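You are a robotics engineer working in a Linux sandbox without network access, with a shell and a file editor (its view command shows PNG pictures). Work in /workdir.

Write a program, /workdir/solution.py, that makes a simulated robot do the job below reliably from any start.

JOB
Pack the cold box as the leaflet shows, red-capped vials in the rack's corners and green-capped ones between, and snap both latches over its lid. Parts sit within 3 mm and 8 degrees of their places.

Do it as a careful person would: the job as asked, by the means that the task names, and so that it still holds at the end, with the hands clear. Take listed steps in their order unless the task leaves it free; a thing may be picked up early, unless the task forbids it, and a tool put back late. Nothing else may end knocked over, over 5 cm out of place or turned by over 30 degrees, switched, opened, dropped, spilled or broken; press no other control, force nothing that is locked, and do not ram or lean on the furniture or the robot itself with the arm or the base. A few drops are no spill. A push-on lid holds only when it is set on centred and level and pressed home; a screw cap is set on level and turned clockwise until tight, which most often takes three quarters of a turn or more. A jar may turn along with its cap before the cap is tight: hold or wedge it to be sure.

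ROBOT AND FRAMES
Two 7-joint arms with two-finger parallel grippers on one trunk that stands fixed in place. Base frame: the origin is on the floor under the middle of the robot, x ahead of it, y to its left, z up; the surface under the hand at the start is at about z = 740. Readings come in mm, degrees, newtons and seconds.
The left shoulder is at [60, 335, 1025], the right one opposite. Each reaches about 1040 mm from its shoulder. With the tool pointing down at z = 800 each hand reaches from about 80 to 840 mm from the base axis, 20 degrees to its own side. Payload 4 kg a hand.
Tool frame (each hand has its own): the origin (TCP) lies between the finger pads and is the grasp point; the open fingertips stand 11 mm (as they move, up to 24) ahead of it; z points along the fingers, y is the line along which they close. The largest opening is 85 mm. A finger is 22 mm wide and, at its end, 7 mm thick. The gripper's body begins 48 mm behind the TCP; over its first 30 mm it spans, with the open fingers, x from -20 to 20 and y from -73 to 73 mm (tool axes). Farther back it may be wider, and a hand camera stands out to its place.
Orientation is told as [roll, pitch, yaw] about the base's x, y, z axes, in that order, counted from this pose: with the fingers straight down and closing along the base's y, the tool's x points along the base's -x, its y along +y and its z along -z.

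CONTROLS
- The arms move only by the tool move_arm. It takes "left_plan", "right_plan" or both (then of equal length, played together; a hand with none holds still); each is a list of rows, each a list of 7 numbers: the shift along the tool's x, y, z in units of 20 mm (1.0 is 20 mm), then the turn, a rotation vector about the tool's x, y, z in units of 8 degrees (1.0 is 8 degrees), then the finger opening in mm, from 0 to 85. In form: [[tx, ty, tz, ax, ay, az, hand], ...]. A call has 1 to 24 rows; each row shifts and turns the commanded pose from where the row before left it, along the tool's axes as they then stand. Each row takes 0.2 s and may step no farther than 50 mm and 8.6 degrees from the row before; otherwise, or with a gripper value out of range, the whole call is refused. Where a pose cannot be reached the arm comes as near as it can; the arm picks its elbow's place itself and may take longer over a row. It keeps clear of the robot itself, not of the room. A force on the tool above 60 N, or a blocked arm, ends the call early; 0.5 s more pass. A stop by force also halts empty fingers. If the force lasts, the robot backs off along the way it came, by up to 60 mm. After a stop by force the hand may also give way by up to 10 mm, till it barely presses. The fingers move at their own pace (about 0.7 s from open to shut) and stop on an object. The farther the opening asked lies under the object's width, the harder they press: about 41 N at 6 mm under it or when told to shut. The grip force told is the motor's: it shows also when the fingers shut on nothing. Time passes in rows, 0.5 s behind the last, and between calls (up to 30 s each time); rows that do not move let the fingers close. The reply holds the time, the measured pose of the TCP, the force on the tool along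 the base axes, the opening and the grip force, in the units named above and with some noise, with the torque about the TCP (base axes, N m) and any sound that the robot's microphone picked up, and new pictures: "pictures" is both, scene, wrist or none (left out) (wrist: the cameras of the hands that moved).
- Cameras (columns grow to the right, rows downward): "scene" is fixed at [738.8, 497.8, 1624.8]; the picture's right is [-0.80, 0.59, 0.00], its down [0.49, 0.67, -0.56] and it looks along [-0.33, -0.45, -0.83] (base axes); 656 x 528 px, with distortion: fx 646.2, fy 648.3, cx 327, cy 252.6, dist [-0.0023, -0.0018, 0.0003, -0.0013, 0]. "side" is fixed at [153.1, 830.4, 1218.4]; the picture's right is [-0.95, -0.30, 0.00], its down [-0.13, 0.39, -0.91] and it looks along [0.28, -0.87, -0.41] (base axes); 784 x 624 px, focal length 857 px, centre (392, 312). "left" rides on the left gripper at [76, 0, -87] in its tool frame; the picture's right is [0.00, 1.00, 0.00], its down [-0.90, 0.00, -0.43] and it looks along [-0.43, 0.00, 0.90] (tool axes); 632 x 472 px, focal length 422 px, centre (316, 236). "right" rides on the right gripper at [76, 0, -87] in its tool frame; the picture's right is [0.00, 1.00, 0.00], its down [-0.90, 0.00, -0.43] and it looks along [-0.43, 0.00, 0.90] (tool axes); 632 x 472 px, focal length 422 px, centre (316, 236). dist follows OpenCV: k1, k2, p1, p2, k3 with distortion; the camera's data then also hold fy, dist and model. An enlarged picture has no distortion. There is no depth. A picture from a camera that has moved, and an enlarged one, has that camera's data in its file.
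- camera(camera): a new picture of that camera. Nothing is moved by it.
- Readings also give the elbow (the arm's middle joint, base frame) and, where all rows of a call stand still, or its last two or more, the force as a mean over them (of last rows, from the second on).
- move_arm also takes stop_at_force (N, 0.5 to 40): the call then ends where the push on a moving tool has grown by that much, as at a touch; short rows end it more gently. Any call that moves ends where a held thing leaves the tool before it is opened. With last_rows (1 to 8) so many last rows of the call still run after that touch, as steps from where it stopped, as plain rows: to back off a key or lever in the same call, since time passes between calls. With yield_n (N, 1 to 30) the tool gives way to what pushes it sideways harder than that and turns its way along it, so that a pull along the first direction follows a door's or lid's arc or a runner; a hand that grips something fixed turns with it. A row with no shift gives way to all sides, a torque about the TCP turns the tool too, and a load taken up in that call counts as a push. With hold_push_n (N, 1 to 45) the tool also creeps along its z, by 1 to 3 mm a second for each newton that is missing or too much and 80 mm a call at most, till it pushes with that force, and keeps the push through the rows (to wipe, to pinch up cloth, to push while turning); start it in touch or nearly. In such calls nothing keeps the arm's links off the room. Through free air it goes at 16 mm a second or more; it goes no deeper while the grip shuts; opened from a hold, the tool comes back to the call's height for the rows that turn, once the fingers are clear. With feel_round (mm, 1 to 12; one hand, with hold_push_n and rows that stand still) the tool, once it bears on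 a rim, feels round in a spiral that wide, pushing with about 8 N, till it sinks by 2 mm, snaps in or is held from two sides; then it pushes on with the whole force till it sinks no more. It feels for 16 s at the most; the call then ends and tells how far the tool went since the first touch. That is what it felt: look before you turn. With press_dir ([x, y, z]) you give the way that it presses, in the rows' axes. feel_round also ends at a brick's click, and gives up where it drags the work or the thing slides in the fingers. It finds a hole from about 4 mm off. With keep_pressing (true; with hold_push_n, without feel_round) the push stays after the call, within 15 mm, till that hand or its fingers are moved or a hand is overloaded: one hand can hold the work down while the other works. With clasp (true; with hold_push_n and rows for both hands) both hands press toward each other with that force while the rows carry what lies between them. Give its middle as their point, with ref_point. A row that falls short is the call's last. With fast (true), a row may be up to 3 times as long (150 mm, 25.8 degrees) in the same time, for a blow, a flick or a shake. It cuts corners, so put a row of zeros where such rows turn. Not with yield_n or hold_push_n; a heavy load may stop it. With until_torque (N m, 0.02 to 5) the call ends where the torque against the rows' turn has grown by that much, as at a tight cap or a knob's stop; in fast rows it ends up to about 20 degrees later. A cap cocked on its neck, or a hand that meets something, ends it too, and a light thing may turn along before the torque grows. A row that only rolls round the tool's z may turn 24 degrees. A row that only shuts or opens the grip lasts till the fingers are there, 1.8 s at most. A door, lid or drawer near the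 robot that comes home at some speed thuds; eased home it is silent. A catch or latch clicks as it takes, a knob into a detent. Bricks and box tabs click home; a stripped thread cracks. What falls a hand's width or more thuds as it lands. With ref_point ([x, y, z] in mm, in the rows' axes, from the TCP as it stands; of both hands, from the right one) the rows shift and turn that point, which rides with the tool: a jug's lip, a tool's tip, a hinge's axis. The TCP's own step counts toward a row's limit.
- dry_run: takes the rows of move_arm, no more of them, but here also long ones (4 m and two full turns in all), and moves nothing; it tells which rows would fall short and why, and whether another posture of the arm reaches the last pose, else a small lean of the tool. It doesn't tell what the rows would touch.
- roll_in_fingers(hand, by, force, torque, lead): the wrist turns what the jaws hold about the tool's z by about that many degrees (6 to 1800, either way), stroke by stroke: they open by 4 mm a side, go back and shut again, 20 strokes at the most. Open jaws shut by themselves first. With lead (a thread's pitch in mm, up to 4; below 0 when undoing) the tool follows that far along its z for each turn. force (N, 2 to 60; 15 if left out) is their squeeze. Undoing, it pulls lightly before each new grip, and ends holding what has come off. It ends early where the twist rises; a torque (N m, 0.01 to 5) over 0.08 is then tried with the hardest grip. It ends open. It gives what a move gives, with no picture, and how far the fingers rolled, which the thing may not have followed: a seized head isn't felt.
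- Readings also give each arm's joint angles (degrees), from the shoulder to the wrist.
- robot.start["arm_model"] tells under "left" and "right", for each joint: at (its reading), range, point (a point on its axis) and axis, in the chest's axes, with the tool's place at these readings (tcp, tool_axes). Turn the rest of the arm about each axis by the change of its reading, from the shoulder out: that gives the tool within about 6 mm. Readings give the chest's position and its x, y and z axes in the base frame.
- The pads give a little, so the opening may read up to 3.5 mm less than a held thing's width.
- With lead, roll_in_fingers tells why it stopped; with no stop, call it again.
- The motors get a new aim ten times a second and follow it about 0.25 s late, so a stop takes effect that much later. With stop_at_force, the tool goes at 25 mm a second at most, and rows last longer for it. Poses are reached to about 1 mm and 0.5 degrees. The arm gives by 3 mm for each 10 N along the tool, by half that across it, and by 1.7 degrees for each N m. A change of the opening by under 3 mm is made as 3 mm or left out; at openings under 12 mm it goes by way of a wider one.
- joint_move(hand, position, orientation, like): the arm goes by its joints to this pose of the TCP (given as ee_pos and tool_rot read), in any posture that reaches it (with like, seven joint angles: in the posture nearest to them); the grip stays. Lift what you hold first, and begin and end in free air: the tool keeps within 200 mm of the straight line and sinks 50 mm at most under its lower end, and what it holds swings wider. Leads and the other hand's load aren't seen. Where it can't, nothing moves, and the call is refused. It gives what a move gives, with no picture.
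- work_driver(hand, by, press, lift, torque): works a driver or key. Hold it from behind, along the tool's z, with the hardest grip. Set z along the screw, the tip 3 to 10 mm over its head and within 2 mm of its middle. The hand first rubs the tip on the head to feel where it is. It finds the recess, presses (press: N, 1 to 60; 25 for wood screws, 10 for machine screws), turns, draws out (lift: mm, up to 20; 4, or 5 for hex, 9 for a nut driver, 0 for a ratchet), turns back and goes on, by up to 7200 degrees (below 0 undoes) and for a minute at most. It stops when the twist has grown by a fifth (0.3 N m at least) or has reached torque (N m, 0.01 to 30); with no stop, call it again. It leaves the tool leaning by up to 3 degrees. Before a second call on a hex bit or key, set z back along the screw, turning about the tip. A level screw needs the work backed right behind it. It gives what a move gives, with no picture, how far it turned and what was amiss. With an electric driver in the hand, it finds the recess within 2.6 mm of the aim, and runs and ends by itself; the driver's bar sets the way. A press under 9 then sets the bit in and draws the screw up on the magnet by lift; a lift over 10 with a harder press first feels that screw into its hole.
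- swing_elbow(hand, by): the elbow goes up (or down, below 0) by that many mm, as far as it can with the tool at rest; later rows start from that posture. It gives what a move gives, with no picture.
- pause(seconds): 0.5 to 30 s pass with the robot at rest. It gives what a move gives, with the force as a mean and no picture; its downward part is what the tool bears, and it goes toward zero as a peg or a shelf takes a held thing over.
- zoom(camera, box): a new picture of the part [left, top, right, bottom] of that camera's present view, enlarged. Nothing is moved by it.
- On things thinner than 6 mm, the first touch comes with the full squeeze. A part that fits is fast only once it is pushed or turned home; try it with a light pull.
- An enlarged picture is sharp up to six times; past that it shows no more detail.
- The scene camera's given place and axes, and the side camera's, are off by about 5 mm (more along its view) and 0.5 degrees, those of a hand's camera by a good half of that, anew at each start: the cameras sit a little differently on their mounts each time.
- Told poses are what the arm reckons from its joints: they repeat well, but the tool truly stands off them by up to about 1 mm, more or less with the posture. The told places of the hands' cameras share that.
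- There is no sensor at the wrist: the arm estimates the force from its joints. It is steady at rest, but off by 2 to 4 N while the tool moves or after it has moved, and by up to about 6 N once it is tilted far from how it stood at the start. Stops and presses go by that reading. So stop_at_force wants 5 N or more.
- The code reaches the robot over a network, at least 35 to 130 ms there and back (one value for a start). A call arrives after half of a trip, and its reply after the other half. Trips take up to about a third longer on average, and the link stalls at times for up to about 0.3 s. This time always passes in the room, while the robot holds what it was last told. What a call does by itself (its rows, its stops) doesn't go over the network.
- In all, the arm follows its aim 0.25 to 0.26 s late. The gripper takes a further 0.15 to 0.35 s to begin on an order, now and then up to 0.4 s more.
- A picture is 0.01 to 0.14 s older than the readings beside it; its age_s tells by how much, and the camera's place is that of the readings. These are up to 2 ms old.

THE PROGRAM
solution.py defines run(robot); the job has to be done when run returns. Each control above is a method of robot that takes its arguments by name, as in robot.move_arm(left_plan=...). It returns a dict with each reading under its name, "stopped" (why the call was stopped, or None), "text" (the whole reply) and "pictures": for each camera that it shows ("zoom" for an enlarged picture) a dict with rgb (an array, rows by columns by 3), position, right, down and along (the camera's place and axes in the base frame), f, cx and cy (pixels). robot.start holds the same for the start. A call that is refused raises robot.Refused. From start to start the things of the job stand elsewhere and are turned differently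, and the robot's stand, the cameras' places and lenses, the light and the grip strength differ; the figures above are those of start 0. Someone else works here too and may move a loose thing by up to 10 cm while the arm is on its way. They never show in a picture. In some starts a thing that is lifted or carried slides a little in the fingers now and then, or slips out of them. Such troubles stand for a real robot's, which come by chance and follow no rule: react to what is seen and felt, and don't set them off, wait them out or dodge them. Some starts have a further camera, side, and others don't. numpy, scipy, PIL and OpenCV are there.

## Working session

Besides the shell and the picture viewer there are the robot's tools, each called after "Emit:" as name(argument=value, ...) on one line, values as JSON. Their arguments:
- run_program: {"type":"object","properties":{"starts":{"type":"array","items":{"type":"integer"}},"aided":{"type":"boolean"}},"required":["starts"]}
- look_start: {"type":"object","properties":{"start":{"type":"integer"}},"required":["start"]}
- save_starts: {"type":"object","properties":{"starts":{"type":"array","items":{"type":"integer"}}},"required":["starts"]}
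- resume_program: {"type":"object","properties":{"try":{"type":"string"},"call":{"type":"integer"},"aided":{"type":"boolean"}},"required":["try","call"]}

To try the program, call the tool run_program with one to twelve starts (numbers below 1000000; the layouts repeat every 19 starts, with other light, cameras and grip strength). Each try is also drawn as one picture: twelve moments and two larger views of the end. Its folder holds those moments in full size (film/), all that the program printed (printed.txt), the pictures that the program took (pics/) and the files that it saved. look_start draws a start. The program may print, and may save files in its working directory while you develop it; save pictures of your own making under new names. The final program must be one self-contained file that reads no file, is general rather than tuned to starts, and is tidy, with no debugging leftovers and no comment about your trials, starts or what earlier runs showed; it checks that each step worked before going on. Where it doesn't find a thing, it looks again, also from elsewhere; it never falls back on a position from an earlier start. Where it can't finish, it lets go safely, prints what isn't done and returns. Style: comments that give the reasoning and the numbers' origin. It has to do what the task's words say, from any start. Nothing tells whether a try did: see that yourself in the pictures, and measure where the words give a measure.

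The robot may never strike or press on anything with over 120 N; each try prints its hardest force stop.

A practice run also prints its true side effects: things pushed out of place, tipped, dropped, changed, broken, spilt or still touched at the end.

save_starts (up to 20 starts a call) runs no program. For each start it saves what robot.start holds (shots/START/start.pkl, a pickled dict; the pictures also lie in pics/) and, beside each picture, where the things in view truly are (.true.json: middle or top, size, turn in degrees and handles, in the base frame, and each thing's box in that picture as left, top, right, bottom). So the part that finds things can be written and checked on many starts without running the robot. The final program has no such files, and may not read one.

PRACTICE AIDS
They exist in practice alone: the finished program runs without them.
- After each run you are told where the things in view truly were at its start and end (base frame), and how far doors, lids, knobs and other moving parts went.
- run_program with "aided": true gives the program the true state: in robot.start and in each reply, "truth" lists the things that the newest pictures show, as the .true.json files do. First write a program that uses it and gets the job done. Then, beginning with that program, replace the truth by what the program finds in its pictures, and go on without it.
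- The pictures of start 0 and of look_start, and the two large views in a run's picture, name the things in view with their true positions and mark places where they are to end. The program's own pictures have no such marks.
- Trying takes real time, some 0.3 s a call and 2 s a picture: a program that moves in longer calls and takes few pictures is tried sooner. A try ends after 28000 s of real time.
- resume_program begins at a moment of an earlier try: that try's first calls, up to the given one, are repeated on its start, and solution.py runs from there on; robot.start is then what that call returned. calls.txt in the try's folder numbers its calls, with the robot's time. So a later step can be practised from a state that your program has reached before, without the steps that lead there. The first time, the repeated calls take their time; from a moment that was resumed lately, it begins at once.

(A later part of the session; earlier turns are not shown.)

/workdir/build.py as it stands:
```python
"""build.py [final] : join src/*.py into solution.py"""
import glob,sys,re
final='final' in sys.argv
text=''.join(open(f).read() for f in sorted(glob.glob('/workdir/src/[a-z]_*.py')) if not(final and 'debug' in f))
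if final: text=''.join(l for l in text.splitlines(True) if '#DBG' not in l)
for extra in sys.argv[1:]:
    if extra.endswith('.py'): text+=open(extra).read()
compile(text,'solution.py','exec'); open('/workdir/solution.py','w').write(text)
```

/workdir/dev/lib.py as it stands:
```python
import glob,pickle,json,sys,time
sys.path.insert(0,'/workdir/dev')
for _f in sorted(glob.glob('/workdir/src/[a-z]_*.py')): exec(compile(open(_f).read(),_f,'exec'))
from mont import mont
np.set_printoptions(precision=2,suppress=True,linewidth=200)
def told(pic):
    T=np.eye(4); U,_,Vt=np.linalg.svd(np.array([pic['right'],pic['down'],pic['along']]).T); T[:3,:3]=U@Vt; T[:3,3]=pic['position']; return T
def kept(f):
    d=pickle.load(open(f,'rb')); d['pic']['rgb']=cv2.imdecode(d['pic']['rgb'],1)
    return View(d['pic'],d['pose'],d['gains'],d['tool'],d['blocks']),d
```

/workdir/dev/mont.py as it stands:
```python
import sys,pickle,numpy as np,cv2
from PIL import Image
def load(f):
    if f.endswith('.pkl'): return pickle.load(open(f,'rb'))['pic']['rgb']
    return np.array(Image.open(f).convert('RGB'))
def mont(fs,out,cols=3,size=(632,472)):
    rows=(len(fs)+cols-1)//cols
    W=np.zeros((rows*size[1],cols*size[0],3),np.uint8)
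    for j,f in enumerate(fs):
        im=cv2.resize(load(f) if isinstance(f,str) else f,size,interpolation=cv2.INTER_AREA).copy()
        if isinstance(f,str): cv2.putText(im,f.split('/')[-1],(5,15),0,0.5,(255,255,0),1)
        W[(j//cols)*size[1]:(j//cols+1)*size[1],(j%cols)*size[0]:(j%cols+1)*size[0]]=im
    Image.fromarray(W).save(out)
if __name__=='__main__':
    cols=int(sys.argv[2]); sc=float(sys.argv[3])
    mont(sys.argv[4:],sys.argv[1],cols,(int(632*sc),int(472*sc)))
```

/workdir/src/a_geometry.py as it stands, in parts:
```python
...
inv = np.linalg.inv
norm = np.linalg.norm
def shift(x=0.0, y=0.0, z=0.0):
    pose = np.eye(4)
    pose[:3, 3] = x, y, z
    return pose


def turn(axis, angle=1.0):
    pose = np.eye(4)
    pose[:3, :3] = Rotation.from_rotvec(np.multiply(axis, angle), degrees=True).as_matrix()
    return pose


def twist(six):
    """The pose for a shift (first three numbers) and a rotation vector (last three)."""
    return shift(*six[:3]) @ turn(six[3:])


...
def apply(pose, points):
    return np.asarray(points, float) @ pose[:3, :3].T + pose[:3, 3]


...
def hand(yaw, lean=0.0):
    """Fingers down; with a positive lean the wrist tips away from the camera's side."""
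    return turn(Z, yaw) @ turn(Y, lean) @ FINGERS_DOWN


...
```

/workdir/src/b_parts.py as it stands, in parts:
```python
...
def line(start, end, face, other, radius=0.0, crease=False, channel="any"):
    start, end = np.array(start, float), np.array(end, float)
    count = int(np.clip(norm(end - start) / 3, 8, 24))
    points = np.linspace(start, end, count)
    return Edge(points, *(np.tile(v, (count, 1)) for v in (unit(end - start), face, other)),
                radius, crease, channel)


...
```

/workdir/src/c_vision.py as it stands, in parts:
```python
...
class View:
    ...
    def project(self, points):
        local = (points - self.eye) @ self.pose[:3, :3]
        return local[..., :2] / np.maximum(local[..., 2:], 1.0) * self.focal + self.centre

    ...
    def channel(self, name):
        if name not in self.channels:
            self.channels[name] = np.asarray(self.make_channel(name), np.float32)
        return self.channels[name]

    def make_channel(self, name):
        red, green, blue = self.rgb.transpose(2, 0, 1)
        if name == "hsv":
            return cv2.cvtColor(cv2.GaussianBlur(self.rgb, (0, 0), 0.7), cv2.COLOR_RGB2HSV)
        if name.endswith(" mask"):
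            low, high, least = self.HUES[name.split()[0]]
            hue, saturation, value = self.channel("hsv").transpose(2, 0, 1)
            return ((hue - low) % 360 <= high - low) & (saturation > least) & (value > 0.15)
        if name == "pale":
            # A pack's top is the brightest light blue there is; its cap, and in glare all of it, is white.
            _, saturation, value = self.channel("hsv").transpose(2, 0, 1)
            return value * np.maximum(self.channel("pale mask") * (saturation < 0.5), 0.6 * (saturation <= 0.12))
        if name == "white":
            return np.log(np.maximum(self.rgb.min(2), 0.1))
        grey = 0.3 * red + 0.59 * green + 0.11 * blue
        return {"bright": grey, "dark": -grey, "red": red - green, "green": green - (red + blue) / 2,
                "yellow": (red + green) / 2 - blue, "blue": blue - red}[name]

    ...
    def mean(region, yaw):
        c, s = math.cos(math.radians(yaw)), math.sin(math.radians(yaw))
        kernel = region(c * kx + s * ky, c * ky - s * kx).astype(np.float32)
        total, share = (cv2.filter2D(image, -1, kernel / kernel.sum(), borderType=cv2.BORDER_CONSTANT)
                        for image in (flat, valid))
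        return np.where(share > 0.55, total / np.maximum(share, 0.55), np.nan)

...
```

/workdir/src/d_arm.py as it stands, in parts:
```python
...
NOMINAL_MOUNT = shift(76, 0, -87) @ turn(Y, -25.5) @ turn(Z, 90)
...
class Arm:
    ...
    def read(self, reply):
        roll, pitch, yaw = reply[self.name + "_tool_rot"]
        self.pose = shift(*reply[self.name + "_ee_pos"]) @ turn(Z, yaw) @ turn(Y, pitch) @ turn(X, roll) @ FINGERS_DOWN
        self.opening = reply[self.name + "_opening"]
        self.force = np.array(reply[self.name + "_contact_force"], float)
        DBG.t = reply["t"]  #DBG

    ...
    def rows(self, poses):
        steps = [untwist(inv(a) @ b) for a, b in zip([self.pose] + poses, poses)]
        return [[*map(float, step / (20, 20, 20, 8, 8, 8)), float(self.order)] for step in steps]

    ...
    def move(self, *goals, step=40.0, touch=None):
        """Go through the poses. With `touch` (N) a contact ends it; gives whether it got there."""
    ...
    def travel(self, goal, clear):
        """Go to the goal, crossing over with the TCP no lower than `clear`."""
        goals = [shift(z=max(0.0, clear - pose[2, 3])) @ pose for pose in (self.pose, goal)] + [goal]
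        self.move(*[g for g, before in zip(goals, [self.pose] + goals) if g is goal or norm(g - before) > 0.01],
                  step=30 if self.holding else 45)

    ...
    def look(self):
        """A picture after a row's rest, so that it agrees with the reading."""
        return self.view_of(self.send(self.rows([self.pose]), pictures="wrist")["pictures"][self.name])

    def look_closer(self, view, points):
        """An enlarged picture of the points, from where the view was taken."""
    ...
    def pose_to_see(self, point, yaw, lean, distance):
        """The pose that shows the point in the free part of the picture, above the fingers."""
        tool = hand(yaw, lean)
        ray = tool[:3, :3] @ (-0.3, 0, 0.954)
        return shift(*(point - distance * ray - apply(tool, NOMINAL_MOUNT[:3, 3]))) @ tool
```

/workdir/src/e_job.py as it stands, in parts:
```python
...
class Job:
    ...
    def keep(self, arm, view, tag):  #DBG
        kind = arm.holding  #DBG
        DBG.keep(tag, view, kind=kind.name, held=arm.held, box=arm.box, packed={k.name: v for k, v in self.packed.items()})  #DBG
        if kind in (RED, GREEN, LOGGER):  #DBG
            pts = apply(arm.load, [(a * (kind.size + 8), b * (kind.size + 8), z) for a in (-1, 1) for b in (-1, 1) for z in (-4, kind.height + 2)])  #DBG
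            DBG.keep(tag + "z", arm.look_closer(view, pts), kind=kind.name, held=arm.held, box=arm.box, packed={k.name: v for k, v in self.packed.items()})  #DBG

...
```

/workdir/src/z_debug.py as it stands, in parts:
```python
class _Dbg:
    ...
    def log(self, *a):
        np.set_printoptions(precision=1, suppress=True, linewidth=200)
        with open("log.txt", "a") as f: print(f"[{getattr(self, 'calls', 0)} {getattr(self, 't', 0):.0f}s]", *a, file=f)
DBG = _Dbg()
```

View /workdir/runs/010_start0/film.png

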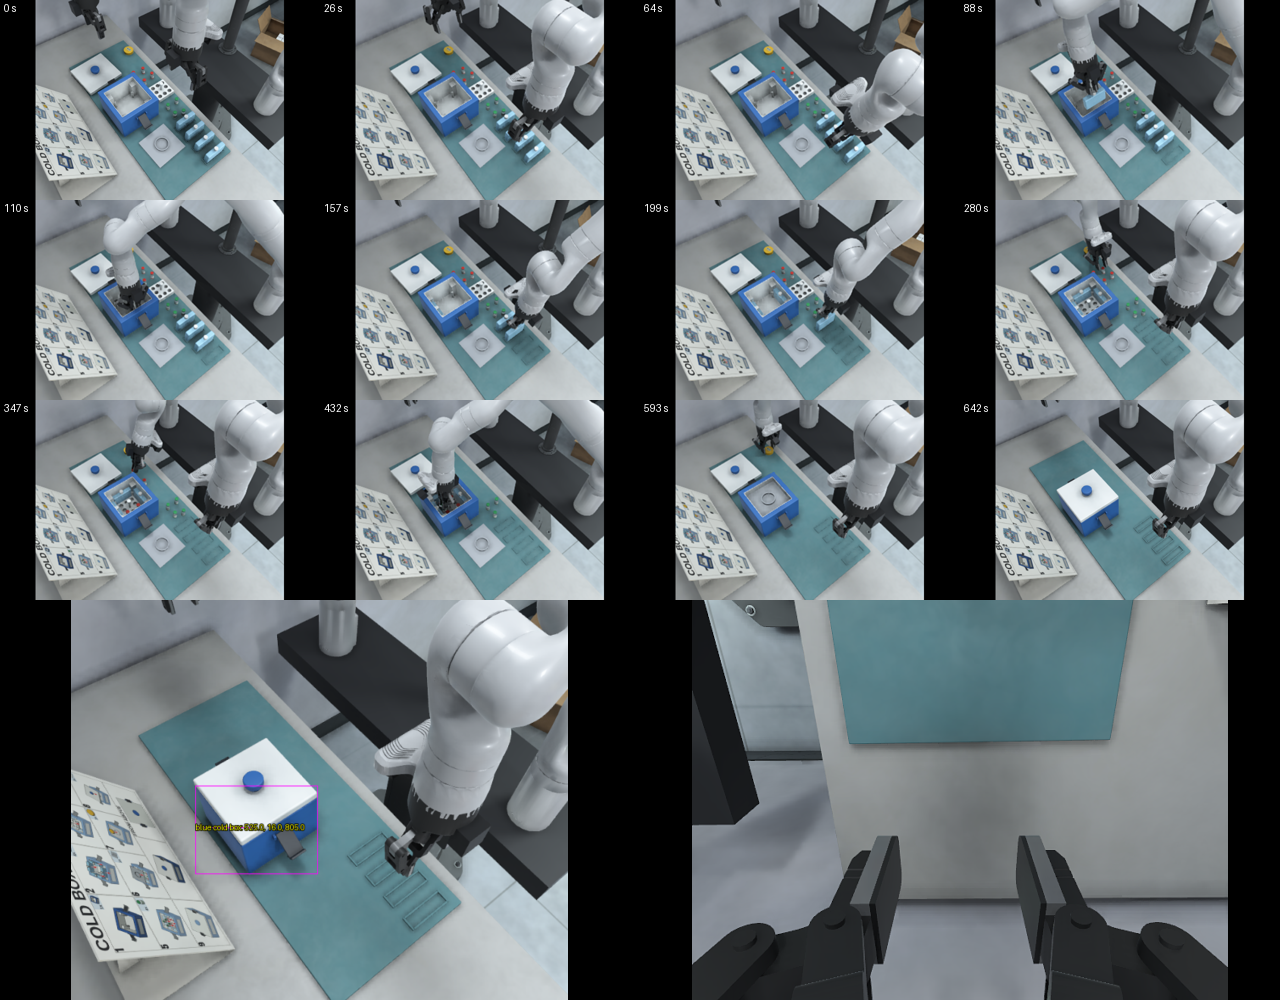

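```bash
cd /workdir; cat runs/010_start0/log.txt | grep -v -e survey -e "   all" | cut -c1-130 | sed 's/np.float64//g' | tail -36; tail -12 runs/010_start0/calls.txt | cut -c1-150; python3 - <<'E'
exec(open('dev/lib.py').read())
fs=sorted(glob.glob('runs/010_start0/v*z.pkl'))
print([f.split('/')[-1] for f in fs])
sel=[fs[i] for i in (0,1,2,3,8,9,10,11,16,17,18,19,28,29,30,31)]
ims=[kept(f)[0].picture['rgb'] for f in sel]
print(ims[0].shape)
mont(ims,'/tmp/m.png',4,(474,354))
E
```

```text
[394 540s] lowered [-0.5  0.6  4.9 -0.   0.   0.1] [ 0.3  0.1 -0.3]
[400 547s] grasp inner cover [511.3 210.  748.1] 3.9 ((15.088393144565355), np.int64(135), Hold(lean=0, offset=0))
[402 551s] pick 29.0 [511.3 209.7 748.1] 4.0 [0.92, 146.0, 0.07]
[404 554s] pick 0 [511.  209.9 748.1] 4.0 [0.85, 126.0, 0.07]
[404 554s] settled 0 [-0.1  0.2  0. ] [-0.2 -0.  -0.1]
[405 555s] closed 53.6 [-0.1  0.7 -0.1]
[406 556s] grasped [-0.2 -0.1  0.   0.   0.   0.1] [0.85, 111.0, 0.07]
[410 563s] load [-0.   0.   0.   0.   0.1  0.1] [0.87, 132.0, 0.07] 53.6
[410 563s] box refit [0.2, -0.32, 0.22, 0.02] [1.0, 27.0, 0.12]
[413 566s] load [ 0.7 -0.5  1.  -0.3 -0.4  0.1] [0.74, 112.0, 0.08] 53.6
[422 573s] settled 9 [-0.5 -0.1  0.5] [ 0.   0.1 -0. ]
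[423 576s] lowered [-0.1  0.2  1.2  0.   0.1 -0. ] [-0.3  1.7  2.4]
[429 585s] grasp temperature logger [ 350.  -269.6  749. ] -0.0 ((49.950136718910755), np.int64(270), Hold(lean=0, offse
[431 588s] pick 28 [ 350.1 -269.7  749. ] -0.0 [1.0, 72.0, 0.11]
[433 590s] pick 0 [ 350.2 -269.8  748.7] -0.0 [0.9, 65.0, 0.11]
[433 590s] settled 0 [-0.3 -0.1 -0.3] [-0.3  0.3 -0.1]
[434 592s] closed 45.3 [0.9 0.4 0. ]
[435 593s] grasped [ 0.1 -0.2  0.   0.   0.   0. ] [1.0, 56.0, 0.11]
[441 600s] load [-0.   0.  -0.3  1.5  0.   0. ] [0.98, 55.0, 0.19] 45.3
[441 600s] box refit [0.42, -0.72, -0.04, 0.02] [1.0, 74.0, 0.09]
[441 600s] base [-0.47, 0.8, 86.95, -0.0] [1.0, 38.0, 0.23]
[444 602s] load [ 0.   0.3 -0.   1.4 -0.  -0. ] [1.0, 56.0, 0.19] 45.3
[444 602s] base [-0.62, 0.74, 86.96, -0.0] [1.0, 14.0, 0.42]
[450 607s] settled 6 [-0.1 -0.4  0.1] [-0.3 -0.  -0. ]
[451 609s] lowered [-0.1 -0.   0.3  0.   0.1 -0. ] [ 2.5 -0.1  1. ]
[457 615s] grasp lid [ 544.6 -234.7  748.7] 4.8 ((45.61792369380029), np.int64(270), Hold(lean=0, offset=0))
[459 617s] pick 37 [ 544.8 -234.7  748.7] 4.9 [1.0, 94.0, 0.1]
[461 620s] pick 0 [ 544.8 -234.8  748.8] 4.8 [0.9, 69.0, 0.11]
[462 621s] settled 1 [ 0.7  0.2 -0.2] [0.1 0.1 0.2]
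[463 623s] closed 37.5 [ 0.6 -0.2  0. ]
[464 624s] grasped [ 0.  -0.1  0.   0.  -0.   0.1] [0.97, 61.0, 0.11]
[468 629s] load [ 0.1  0.1  0.1 -0.   0.   0.2] [0.95, 60.0, 0.2] 37.5
[468 629s] box refit [0.0, 0.0, 0.0, 0.0] [0.0, 0.0, 2.83]
[471 633s] load [ 0.1 -0.   0.   0.1  0.1 -0.1] [0.98, 61.0, 0.2] 37.5
[474 635s] settled 3 [-0.  -0.2  0.5] [-0.  -0.   0.3]
[475 636s] lowered [-0.2 -0.1  0.1  0.   0.   0.3] [ 2.7 -0.7 -2.3]
468 629.1 s move_arm
469 630.5 s move_arm
470 631.9 s move_arm
471 632.7 s move_arm
472 633.5 s move_arm
473 634.2 s move_arm
474 635.1 s move_arm
475 636.2 s move_arm
476 637.0 s move_arm
477 638.2 s move_arm
478 639.5 s move_arm
479 642.1 s move_arm
['v052_graspedz.pkl', 'v054_hoverz.pkl', 'v056_gapz.pkl', 'v058_seatedz.pkl', 'v063_graspedz.pkl', 'v065_hoverz.pkl', 'v067_gapz.pkl', 'v069_seatedz.pkl', 'v074_graspedz.pkl', 'v076_hoverz.pkl', 'v078_gapz.pkl', 'v080_seatedz.pkl', 'v085_graspedz.pkl', 'v087_hoverz.pkl', 'v089_gapz.pkl', 'v091_seatedz.pkl', 'v096_graspedz.pkl', 'v098_hoverz.pkl', 'v100_gapz.pkl', 'v102_seatedz.pkl', 'v107_graspedz.pkl', 'v109_hoverz.pkl', 'v111_gapz.pkl', 'v113_seatedz.pkl', 'v118_graspedz.pkl', 'v120_hoverz.pkl', 'v122_gapz.pkl', 'v124_seatedz.pkl', 'v129_graspedz.pkl', 'v131_hoverz.pkl', 'v133_gapz.pkl', 'v135_seatedz.pkl', 'v147_graspedz.pkl', 'v149_hoverz.pkl', 'v151_gapz.pkl', 'v153_seatedz.pkl']
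(472, 632, 3)
```

View /tmp/m.png

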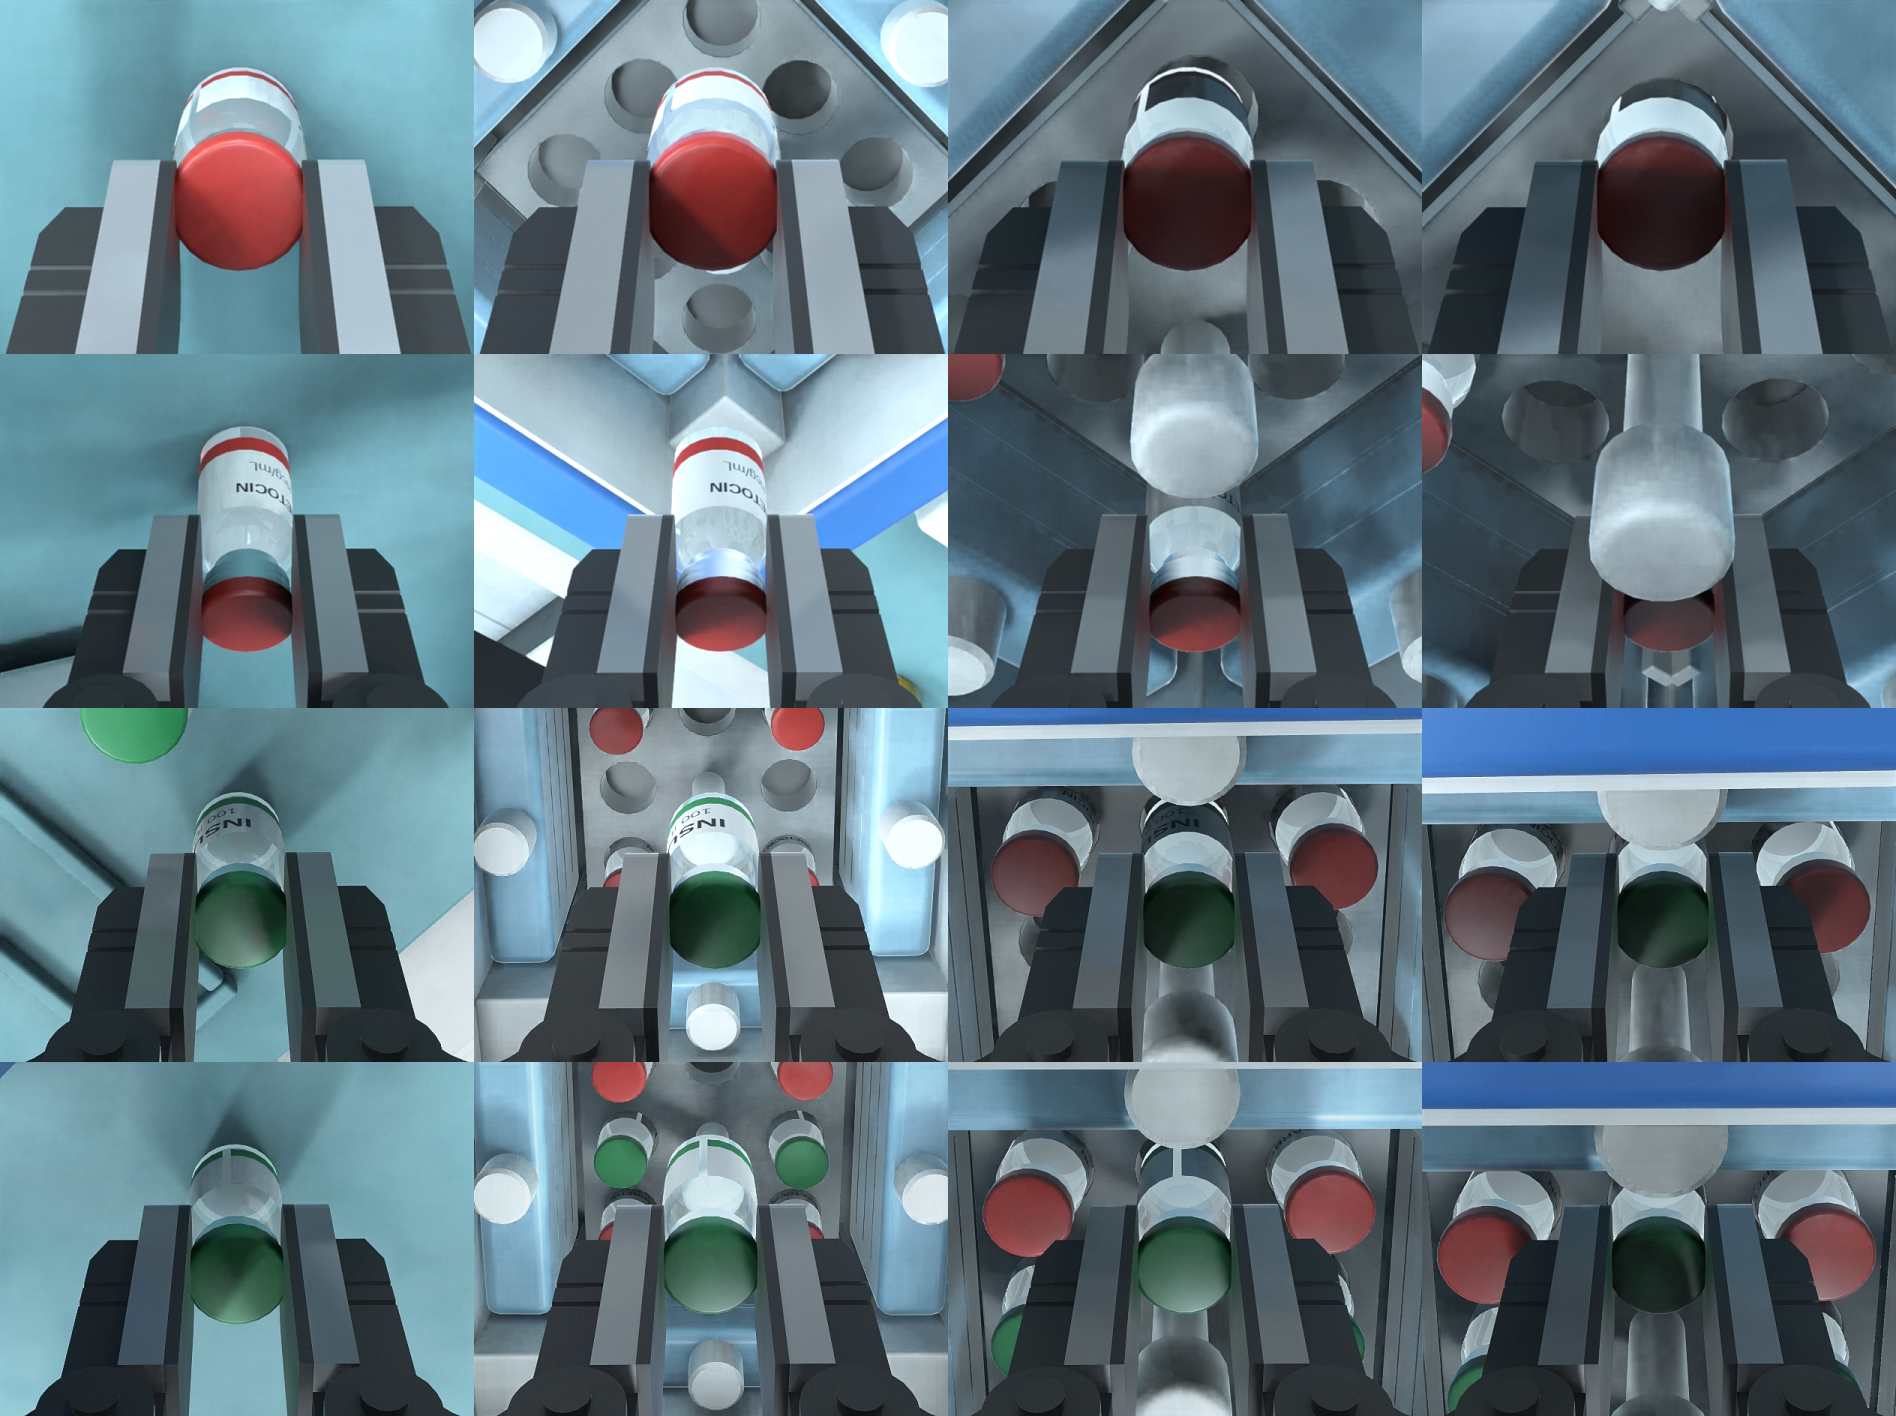

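```bash
cd /workdir; cat > dev/x_latch.py <<'E'

def run(robot):
    import pickle
    robot.start.setdefault("pictures", {})
    for n in ("left", "right"): robot.start["pictures"][n] = robot.camera(camera=n)["pictures"][n]
    job = Job(robot)
    job.box = shift(525.3, 16.1, 748) @ turn(Z, 1.0)
    job.right.mount = NOMINAL_MOUNT @ twist([1.3,1.98,-0.01,0.34,-0.22,0.44])
    job.left.mount = NOMINAL_MOUNT @ twist([-0.27,0.56,-3.65,0.33,-0.12,0.31])
    arms = job.left, job.right
    for a in arms: a.box = job.box; a.order = 0
    def at(a, y, z):
        # the fingers' upper front corner at (y, z) in the box's frame
        return a.box @ shift(0, a.side * y, z) @ hand(90 * a.side, 65) @ shift(-11, 0, -24.5)
    def both(points, **opt):
        r = robot.move_arm(**{a.name + "_plan": a.rows([at(a, *p) for p in points]) for a in arms}, **opt)
        for a in arms: a.read(r)
        DBG.log(np.round(points[-1], 1), r["stopped"], *[(apply(inv(a.box) @ a.pose, (11, 0, 24.5)), a.force) for a in arms], [l for l in r["text"].split("\n") if "sound" in l or "hear" in l or "click" in l])
        return r
    for a in arms:
        a.move(at(a, 175, 190), step=30)
        a.move(at(a, 165, 110), step=20)
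        DBG.keep("latch", a.look(), box=a.box)
    r = both([(165, 90), (160, 70), (155, 55), (150, 48)], pictures="both")
    print(list(r.keys()))
    both([(140, 47), (130, 46), (120, 46), (116, 46)], pictures="both")
    H = np.array([87, 88.5])
    for th in range(-34, 26, 15):
        c, s = math.cos(math.radians(th)), math.sin(math.radians(th))
        tip = H + 49 * np.array([c, s]) + 3 * np.array([s, -c])
        both([tuple(tip - 10 * np.array([0.906, 0.423]))], pictures="both" if th in (-4,) else None) if th in (-4,) else both([tuple(tip - 10 * np.array([0.906, 0.423]))])
    for th in (25, 40, 55, 65, 72, 76, 79, 82, 85, 88, 90, 92, 94):
        c, s = math.cos(math.radians(th)), math.sin(math.radians(th))
        p = H + 39 * np.array([c, s]) + 3 * np.array([s, -c])
        r = both([tuple(p)], **({"pictures": "both"} if th in (55, 76, 90) else {}))
        if max(abs(a.force[1]) for a in arms) > 40: break
    both([(100, 128), (115, 130), (135, 135), (150, 140)], pictures="both")
    for a in arms: DBG.keep("closed", a.look(), box=a.box)
E
python3 build.py dev/x_latch.py
```

```text
(no output)
```

Emit:
resume_program(try="010_start0", call=479)

```text
start 0: the program ran to its end; ended at 671 s after 30 calls; force stops 0; side effects: none; picture: runs/011_start0/film.png
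truly, at the start (base frame, mm): blue cold box middle [525.0, 16.0, 805.0], turned -89.0 degrees; coolant pack middle [385.0, 355.0, 782.0], turned 1.0 degrees; coolant pack middle [385.0, 302.0, 782.0], turned 1.0 degrees; coolant pack middle [386.0, 249.0, 782.0], turned 1.0 degrees; coolant pack middle [386.0, 196.0, 782.0], turned 1.0 degrees; white vial rack middle [367.0, 15.0, 780.0], turned -89.0 degrees; red-capped vial middle [402.0, -59.0, 767.0], turned -27.0 degrees; green-capped vial middle [397.0, 100.0, 767.0], turned -139.0 degrees; red-capped vial middle [417.0, -123.0, 767.0], turned -167.0 degrees; green-capped vial middle [397.0, 145.0, 767.0], turned -99.0 degrees; green-capped vial middle [352.0, 100.0, 767.0], turned -59.0 degrees; red-capped vial middle [354.0, -70.0, 767.0], turned -59.0 degrees; green-capped vial middle [364.0, 158.0, 767.0], turned 104.0 degrees; red-capped vial middle [370.0, -117.0, 767.0], turned 44.0 degrees; grey inner cover middle [511.0, 210.0, 754.0], turned 94.0 degrees; yellow temperature logger middle [350.0, -269.0, 756.0], turned 99.0 degrees
truly, at the end (base frame, mm): blue cold box middle [522.0, 16.0, 805.0], turned -89.0 degrees; coolant pack middle [521.0, 71.0, 798.0], turned 1.0 degrees; coolant pack middle [576.0, 16.0, 798.0], turned 90.0 degrees; coolant pack middle [468.0, 16.0, 798.0], turned -89.0 degrees; coolant pack middle [523.0, -37.0, 798.0], turned 1.0 degrees; white vial rack middle [523.0, 16.0, 796.0], turned 0.0 degrees; red-capped vial middle [548.0, -9.0, 787.0], turned -130.0 degrees; green-capped vial middle [523.0, -9.0, 787.0], turned -171.0 degrees; red-capped vial middle [498.0, -10.0, 787.0], turned 73.0 degrees; green-capped vial middle [498.0, 16.0, 787.0], turned 170.0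 degrees; green-capped vial middle [522.0, 41.0, 787.0], turned -27.0 degrees; red-capped vial middle [497.0, 41.0, 787.0], turned -18.0 degrees; green-capped vial middle [548.0, 16.0, 787.0], turned 151.0 degrees; red-capped vial middle [548.0, 42.0, 787.0], turned 0.0 degrees; grey inner cover middle [522.0, 17.0, 841.0], turned 90.0 degrees; yellow temperature logger middle [521.0, 17.0, 847.0], turned 99.0 degrees
['stopped', 'text', 't', 'left_ee_pos', 'left_tool_rot', 'left_contact_force', 'left_moment', 'left_opening', 'left_gripper_force', 'left_joint angles', 'left_elbow', 'right_ee_pos', 'right_tool_rot', 'right_contact_force', 'right_moment', 'right_opening', 'right_gripper_force', 'right_joint angles', 'right_elbow', "left joints allow a turn about the tool's z of", "right joints allow a turn about the tool's z of", 'chest position', 'chest axes', 'pictures']
```

```bash
cd /workdir; cat runs/011_start0/log.txt | sed 's/array//g' | cut -c1-230; ls runs/011_start0/pics | grep png; python3 - <<'E'
exec(open('dev/lib.py').read())
fs=sorted(glob.glob('runs/011_start0/pics/*left.png'))+sorted(glob.glob('runs/011_start0/pics/*scene.png'))[-3:]
mont(fs[-12:],'/tmp/m.png',4,(474,354))
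E
```

```text
[6 653s] [150  48] None (([ -0.6, 150.2,  48.2]), ([-3.6,  2.4,  2. ])) (([  -0.3, -149.8,   47.6]), ([ 1.9, -1.1,  0.6])) []
[6 655s] [116  46] None (([  0. , 115.6,  45.9]), ([-3.8,  2.2,  2.4])) (([   0.9, -116.2,   46.4]), ([ 1.8, -3.3, -0.4])) []
[6 656s] [116.9  54.4] None (([  0.5, 119.4,  52.6]), ([-4.8,  4. , -1.5])) (([  -0.2, -119.1,   52.9]), ([-0.2, -3.4, -1.1])) []
[6 656s] [123.3  65.5] None (([ -0.3, 121.1,  66.8]), ([-3.8,  1.3,  2.5])) (([  -0.5, -120.5,   67.1]), ([ 2.3, -0.4, -1.1])) []
[6 657s] [126.6  77.9] None (([ -0. , 127.2,  77.8]), ([-3.9,  2. ,  1.7])) (([  -0. , -127.6,   77.5]), ([ 0.4, -1.2, -1.6])) []
[6 658s] [126.6  90.7] None (([  0.6, 126.3,  91. ]), ([-3.4,  2.2,  0.5])) (([  -0.2, -126.2,   90.9]), ([ 0.6, -1.2, -2. ])) []
[6 659s] [123.6 102.3] None (([ -0.6, 123.8, 102. ]), ([-2.3,  1.9, -0.3])) (([   0.2, -123.6,  102.5]), ([ 1. , -0.7,  0.9])) []
[6 659s] [118.8 111.3] None (([ -0.1, 118.9, 110.8]), ([-1.7,  2.3, -0.3])) (([   0.6, -118.7,  111.1]), ([-0.4, -1.4, -2.2])) []
[6 660s] [111.8 118.7] None (([  0.5, 112.2, 119.9]), ([-3.5,  1.8,  0.2])) (([  -0.7, -111.8,  118.8]), ([1.6, 0.1, 0.9])) []
[6 661s] [106.2 122.6] None (([ -0.2, 105.9, 122.2]), ([-3.8,  2.2,  0.7])) (([   0.6, -106.4,  122.8]), ([-0.2, -1.4, -1.3])) []
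[6 662s] [101.9 124.7] None (([  0. , 101.7, 125.1]), ([-2.7,  1.6,  1.7])) (([  -0.1, -101.4,  124.8]), ([-0.1, -0.1,  0.7])) []
[6 663s] [ 99.3 125.6] None (([ -0.3,  99.7, 125.6]), ([-2.4,  1.7,  2.4])) (([ -0.5, -99.9, 125.4]), ([ 0.4, -2. , -2.9])) ['heard: click, click']
[6 663s] [ 97.4 126.2] None (([  0.8,  97.4, 125.9]), ([-2.3,  1. ,  2.6])) (([  0.1, -97.7, 126.3]), ([-0.5, -0.9, -2.5])) []
[6 664s] [ 95.4 126.7] None (([ -0.1,  94.9, 126.5]), ([-2.2,  0.9,  0.9])) (([  0.1, -94.7, 126.5]), ([ 0.7, -1. , -0.2])) []
[6 665s] [ 93.4 127.1] None (([  0.1,  93.6, 127.4]), ([-2.1,  0.9,  1.7])) (([  0.3, -93.8, 127.3]), ([-0.3, -0.2, -1. ])) []
[6 666s] [ 91.4 127.4] None (([ -0.3,  91.8, 127.2]), ([-2.7,  1.9,  2. ])) (([ -0.4, -91.9, 127.3]), ([-0.3, -2.9, -2.4])) []
[6 666s] [ 90.  127.5] None (([ -0.2,  91.5, 127.2]), ([-3.1,  3.1,  1.9])) (([  0.5, -90.5, 126.6]), ([ 0.1, -3.4, -1.7])) []
[6 667s] [ 88.6 127.6] None (([  0.4,  89.9, 126.4]), ([-3.8,  4.4,  1.6])) (([  0.3, -90.4, 126.6]), ([ 1.1, -3.8, -1.9])) []
[6 668s] [ 87.3 127.6] None (([  1.7,  89.4, 126.2]), ([-3. ,  8.4, -1.2])) (([  0.6, -89.5, 126.3]), ([-0.2, -8.8, -4.4])) []
[6 669s] [150 140] None (([ -1.3, 144.9, 142.7]), ([-1.2,  2. ,  1.1])) (([  -1.1, -145.7,  142.8]), ([ 0.5, -0.9, -2.3])) []
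530_left.png
531_right.png
534_left.png
537_right.png
538_left.png
538_right.png
538_scene.png
539_left.png
539_right.png
539_scene.png
542_left.png
542_right.png
542_scene.png
546_left.png
546_right.png
546_scene.png
549_left.png
549_right.png
549_scene.png
554_left.png
554_right.png
554_scene.png
557_left.png
557_right.png
557_scene.png
558_left.png
559_right.png
```

View /tmp/m.png

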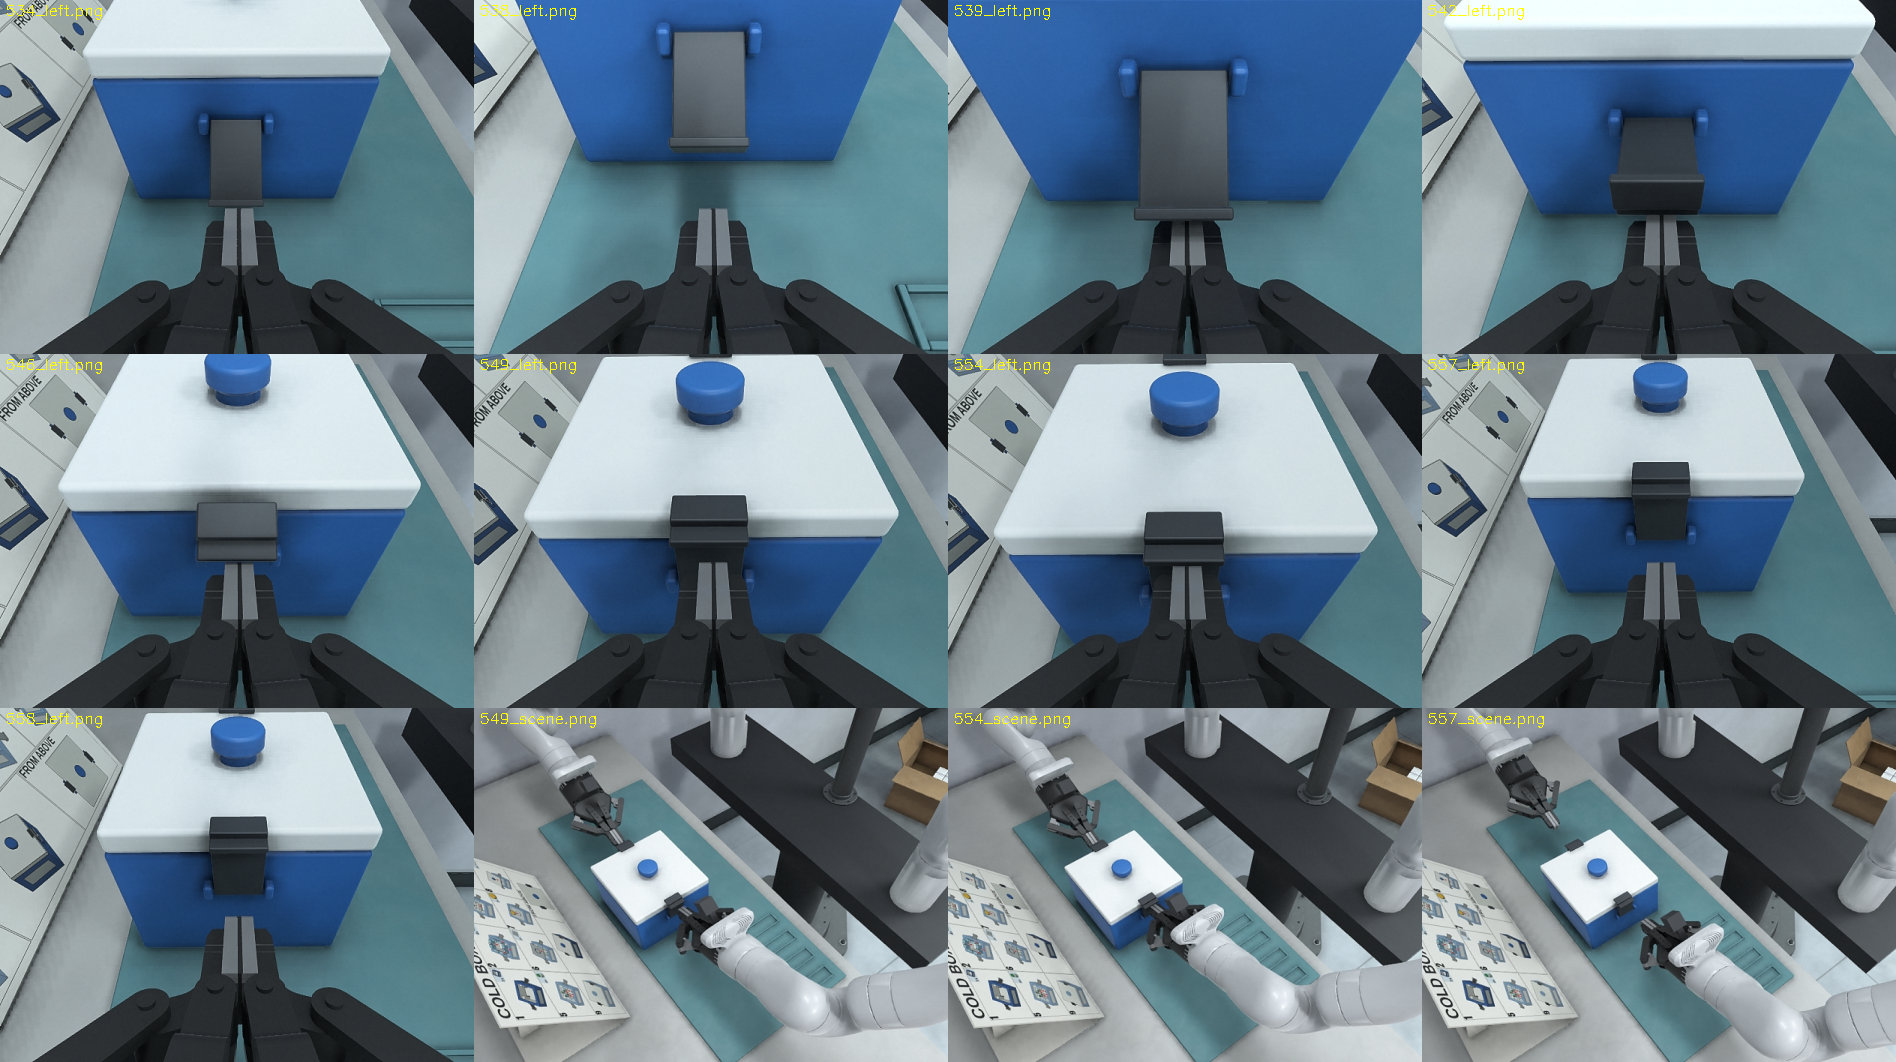

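```bash
cd /workdir; python3 - <<'E'
p='src/c_vision.py'; s=open(p).read()
s=s.replace('''        return {"bright": grey, "dark": -grey, "red": red - green, "green": green - (red + blue) / 2,
                "yellow": (red + green) / 2 - blue, "blue": blue - red}[name]''','''        return {"bright": grey, "dark": -grey, "red": red - np.maximum(green, blue),
                "green": green - np.maximum(red, blue), "yellow": (red + green) / 2 - blue, "blue": blue - red}[name]''')
open(p,'w').write(s)
E
python3 - <<'E'
exec(open('/workdir/dev/lib.py').read())
fs=sorted(glob.glob('/workdir/runs/010_start0/v*z.pkl'))
# unroll the vial's wall: colour against height
rows=[]
for f in fs:
    if not('grasped' in f or 'hover' in f): continue
    v,d=kept(f)
    if 'vial' not in d['kind']: continue
    P=v.tool@d['held']; col=d['kind'].split('-')[0]
    eye=apply(inv(P),v.eye); a=math.atan2(eye[1],eye[0])
    zs=np.arange(-2,39,0.125); an=a+np.radians(np.linspace(-30,30,21))
    pts=np.array([[(8*math.cos(t),8*math.sin(t),z) for t in an] for z in zs])
    uv=v.project(apply(P,pts)); pr=map_coordinates(v.channel(col),[uv[...,1],uv[...,0]],order=1).mean(1)
    m=(zs<14); k=pr[m].argmax(); hi=pr[m][k]; on=zs[m][pr[m]>hi/2]
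    print(f[-18:],col,round(math.degrees(math.atan2(norm(eye[:2]),eye[2]))),on.min(),on.max(),round(hi,2), zs[(zs>25)&(pr>pr[zs>25].max()/2)].min())
E
```

```text
/v052_graspedz.pkl red 13 4.0 6.875 0.35 37.875
t0/v054_hoverz.pkl red 13 4.0 7.125 0.38 38.0
/v063_graspedz.pkl red 13 4.125 7.0 0.38 37.875
t0/v065_hoverz.pkl red 13 2.875 5.875 0.45 36.75
/v074_graspedz.pkl red 42 4.0 7.0 0.4 35.625
t0/v076_hoverz.pkl red 42 3.875 7.0 0.46 35.625
/v085_graspedz.pkl red 13 2.875 5.5 0.15 37.5
t0/v087_hoverz.pkl red 13 2.5 6.0 0.21 37.375
/v096_graspedz.pkl green 22 3.75 6.5 0.07 36.375
t0/v098_hoverz.pkl green 22 3.625 6.625 0.19 36.5
/v107_graspedz.pkl green 35 3.625 6.75 0.12 35.625
t0/v109_hoverz.pkl green 35 3.75 6.75 0.16 35.75
/v118_graspedz.pkl green 22 3.25 6.375 0.07 36.25
t0/v120_hoverz.pkl green 22 3.625 6.75 0.2 36.25
/v129_graspedz.pkl green 21 3.5 6.25 0.05 36.375
t0/v131_hoverz.pkl green 21 -2.0 1.125 0.12 33.625
```

```bash
cd /workdir; cat > dev/x_latch2.py <<'E'

def run(robot):
    robot.start.setdefault("pictures", {})
    for n in ("left", "right"): robot.start["pictures"][n] = robot.camera(camera=n)["pictures"][n]
    job = Job(robot)
    job.box = shift(525.3, 16.1, 748) @ turn(Z, 1.0)
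    job.left.mount = NOMINAL_MOUNT @ twist([-0.27,0.56,-3.65,0.33,-0.12,0.31])
    a = job.left; a.box = job.box
    for lean in (-35,):
        g = a.pose_to_see(apply(a.box, (0, 115, 70)), 1, lean, 260)
        a.travel(g, 1000)
        v = a.look()
        DBG.keep("prof", a.look_closer(v, apply(a.box, [(-16, 75, 100), (-16, 150, 35)])), box=a.box)
E
python3 build.py dev/x_latch2.py
```

```text
(no output)
```

Emit:
resume_program(try="010_start0", call=479)

```text
start 0: the program ran to its end; ended at 648 s after 5 calls; force stops 0; side effects: none; picture: runs/012_start0/film.png
truly, at the start (base frame, mm): blue cold box middle [525.0, 16.0, 805.0], turned -89.0 degrees; coolant pack middle [385.0, 355.0, 782.0], turned 1.0 degrees; coolant pack middle [385.0, 302.0, 782.0], turned 1.0 degrees; coolant pack middle [386.0, 249.0, 782.0], turned 1.0 degrees; coolant pack middle [386.0, 196.0, 782.0], turned 1.0 degrees; white vial rack middle [367.0, 15.0, 780.0], turned -89.0 degrees; red-capped vial middle [402.0, -59.0, 767.0], turned -27.0 degrees; green-capped vial middle [397.0, 100.0, 767.0], turned -139.0 degrees; red-capped vial middle [417.0, -123.0, 767.0], turned -167.0 degrees; green-capped vial middle [397.0, 145.0, 767.0], turned -99.0 degrees; green-capped vial middle [352.0, 100.0, 767.0], turned -59.0 degrees; red-capped vial middle [354.0, -70.0, 767.0], turned -59.0 degrees; green-capped vial middle [364.0, 158.0, 767.0], turned 104.0 degrees; red-capped vial middle [370.0, -117.0, 767.0], turned 44.0 degrees; grey inner cover middle [511.0, 210.0, 754.0], turned 94.0 degrees; yellow temperature logger middle [350.0, -269.0, 756.0], turned 99.0 degrees
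truly, at the end (base frame, mm): blue cold box middle [525.0, 16.0, 805.0], turned -89.0 degrees; white cold box lid middle [525.0, 16.0, 880.0], turned -179.0 degrees; left cold box latch middle [524.0, 130.0, 818.0], turned to 125.0 degrees (shut 0.0, open 125.0); cold box work board middle [473.0, 16.0, 746.0], turned -89.0 degrees; right cold box latch middle [526.0, -97.0, 818.0], turned to 125.0 degrees (shut 0.0, open 125.0); cold box leaflet middle [797.0, -7.0, 873.0], turned -90.0 degrees
truly, parts that move: left cold box latch turns from 0 (shut) to 125 (open) degrees: 125 at the start, 125 to 125 on the way, 125 at the end; right cold box latch turns from 0 (shut) to 125 (open) degrees: 125 at the start, 125 to 125 on the way, 125 at the end
```

```bash
cd /workdir; python3 - <<'E'
exec(open('/workdir/dev/lib.py').read())
v,d=kept(glob.glob('runs/012*/v001*')[0])
ys,zs=np.meshgrid(np.arange(78,148,.08),np.arange(100,35,-.08))
uv=v.project(apply(d['box'],np.stack([np.full_like(ys,-16),ys,zs],-1))).astype(np.float32)
im=cv2.remap(v.picture['rgb'],uv[...,0],uv[...,1],cv2.INTER_CUBIC)
im=np.clip((im/255.)**0.55*255,0,255).astype(np.uint8)
for y in range(80,148,10): cv2.line(im,(int((y-78)/.08),0),(int((y-78)/.08),2000),(255,255,0),1); cv2.putText(im,str(y),(int((y-78)/.08)+2,12),0,.5,(255,0,0),1)
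for z in range(40,100,10): cv2.line(im,(0,int((100-z)/.08)),(2000,int((100-z)/.08)),(255,255,0),1); cv2.putText(im,str(z),(2,int((100-z)/.08)-2),0,.5,(255,0,0),1)
cv2.imwrite('/tmp/m.png',im[...,::-1])
E
```

```text
(no output)
```

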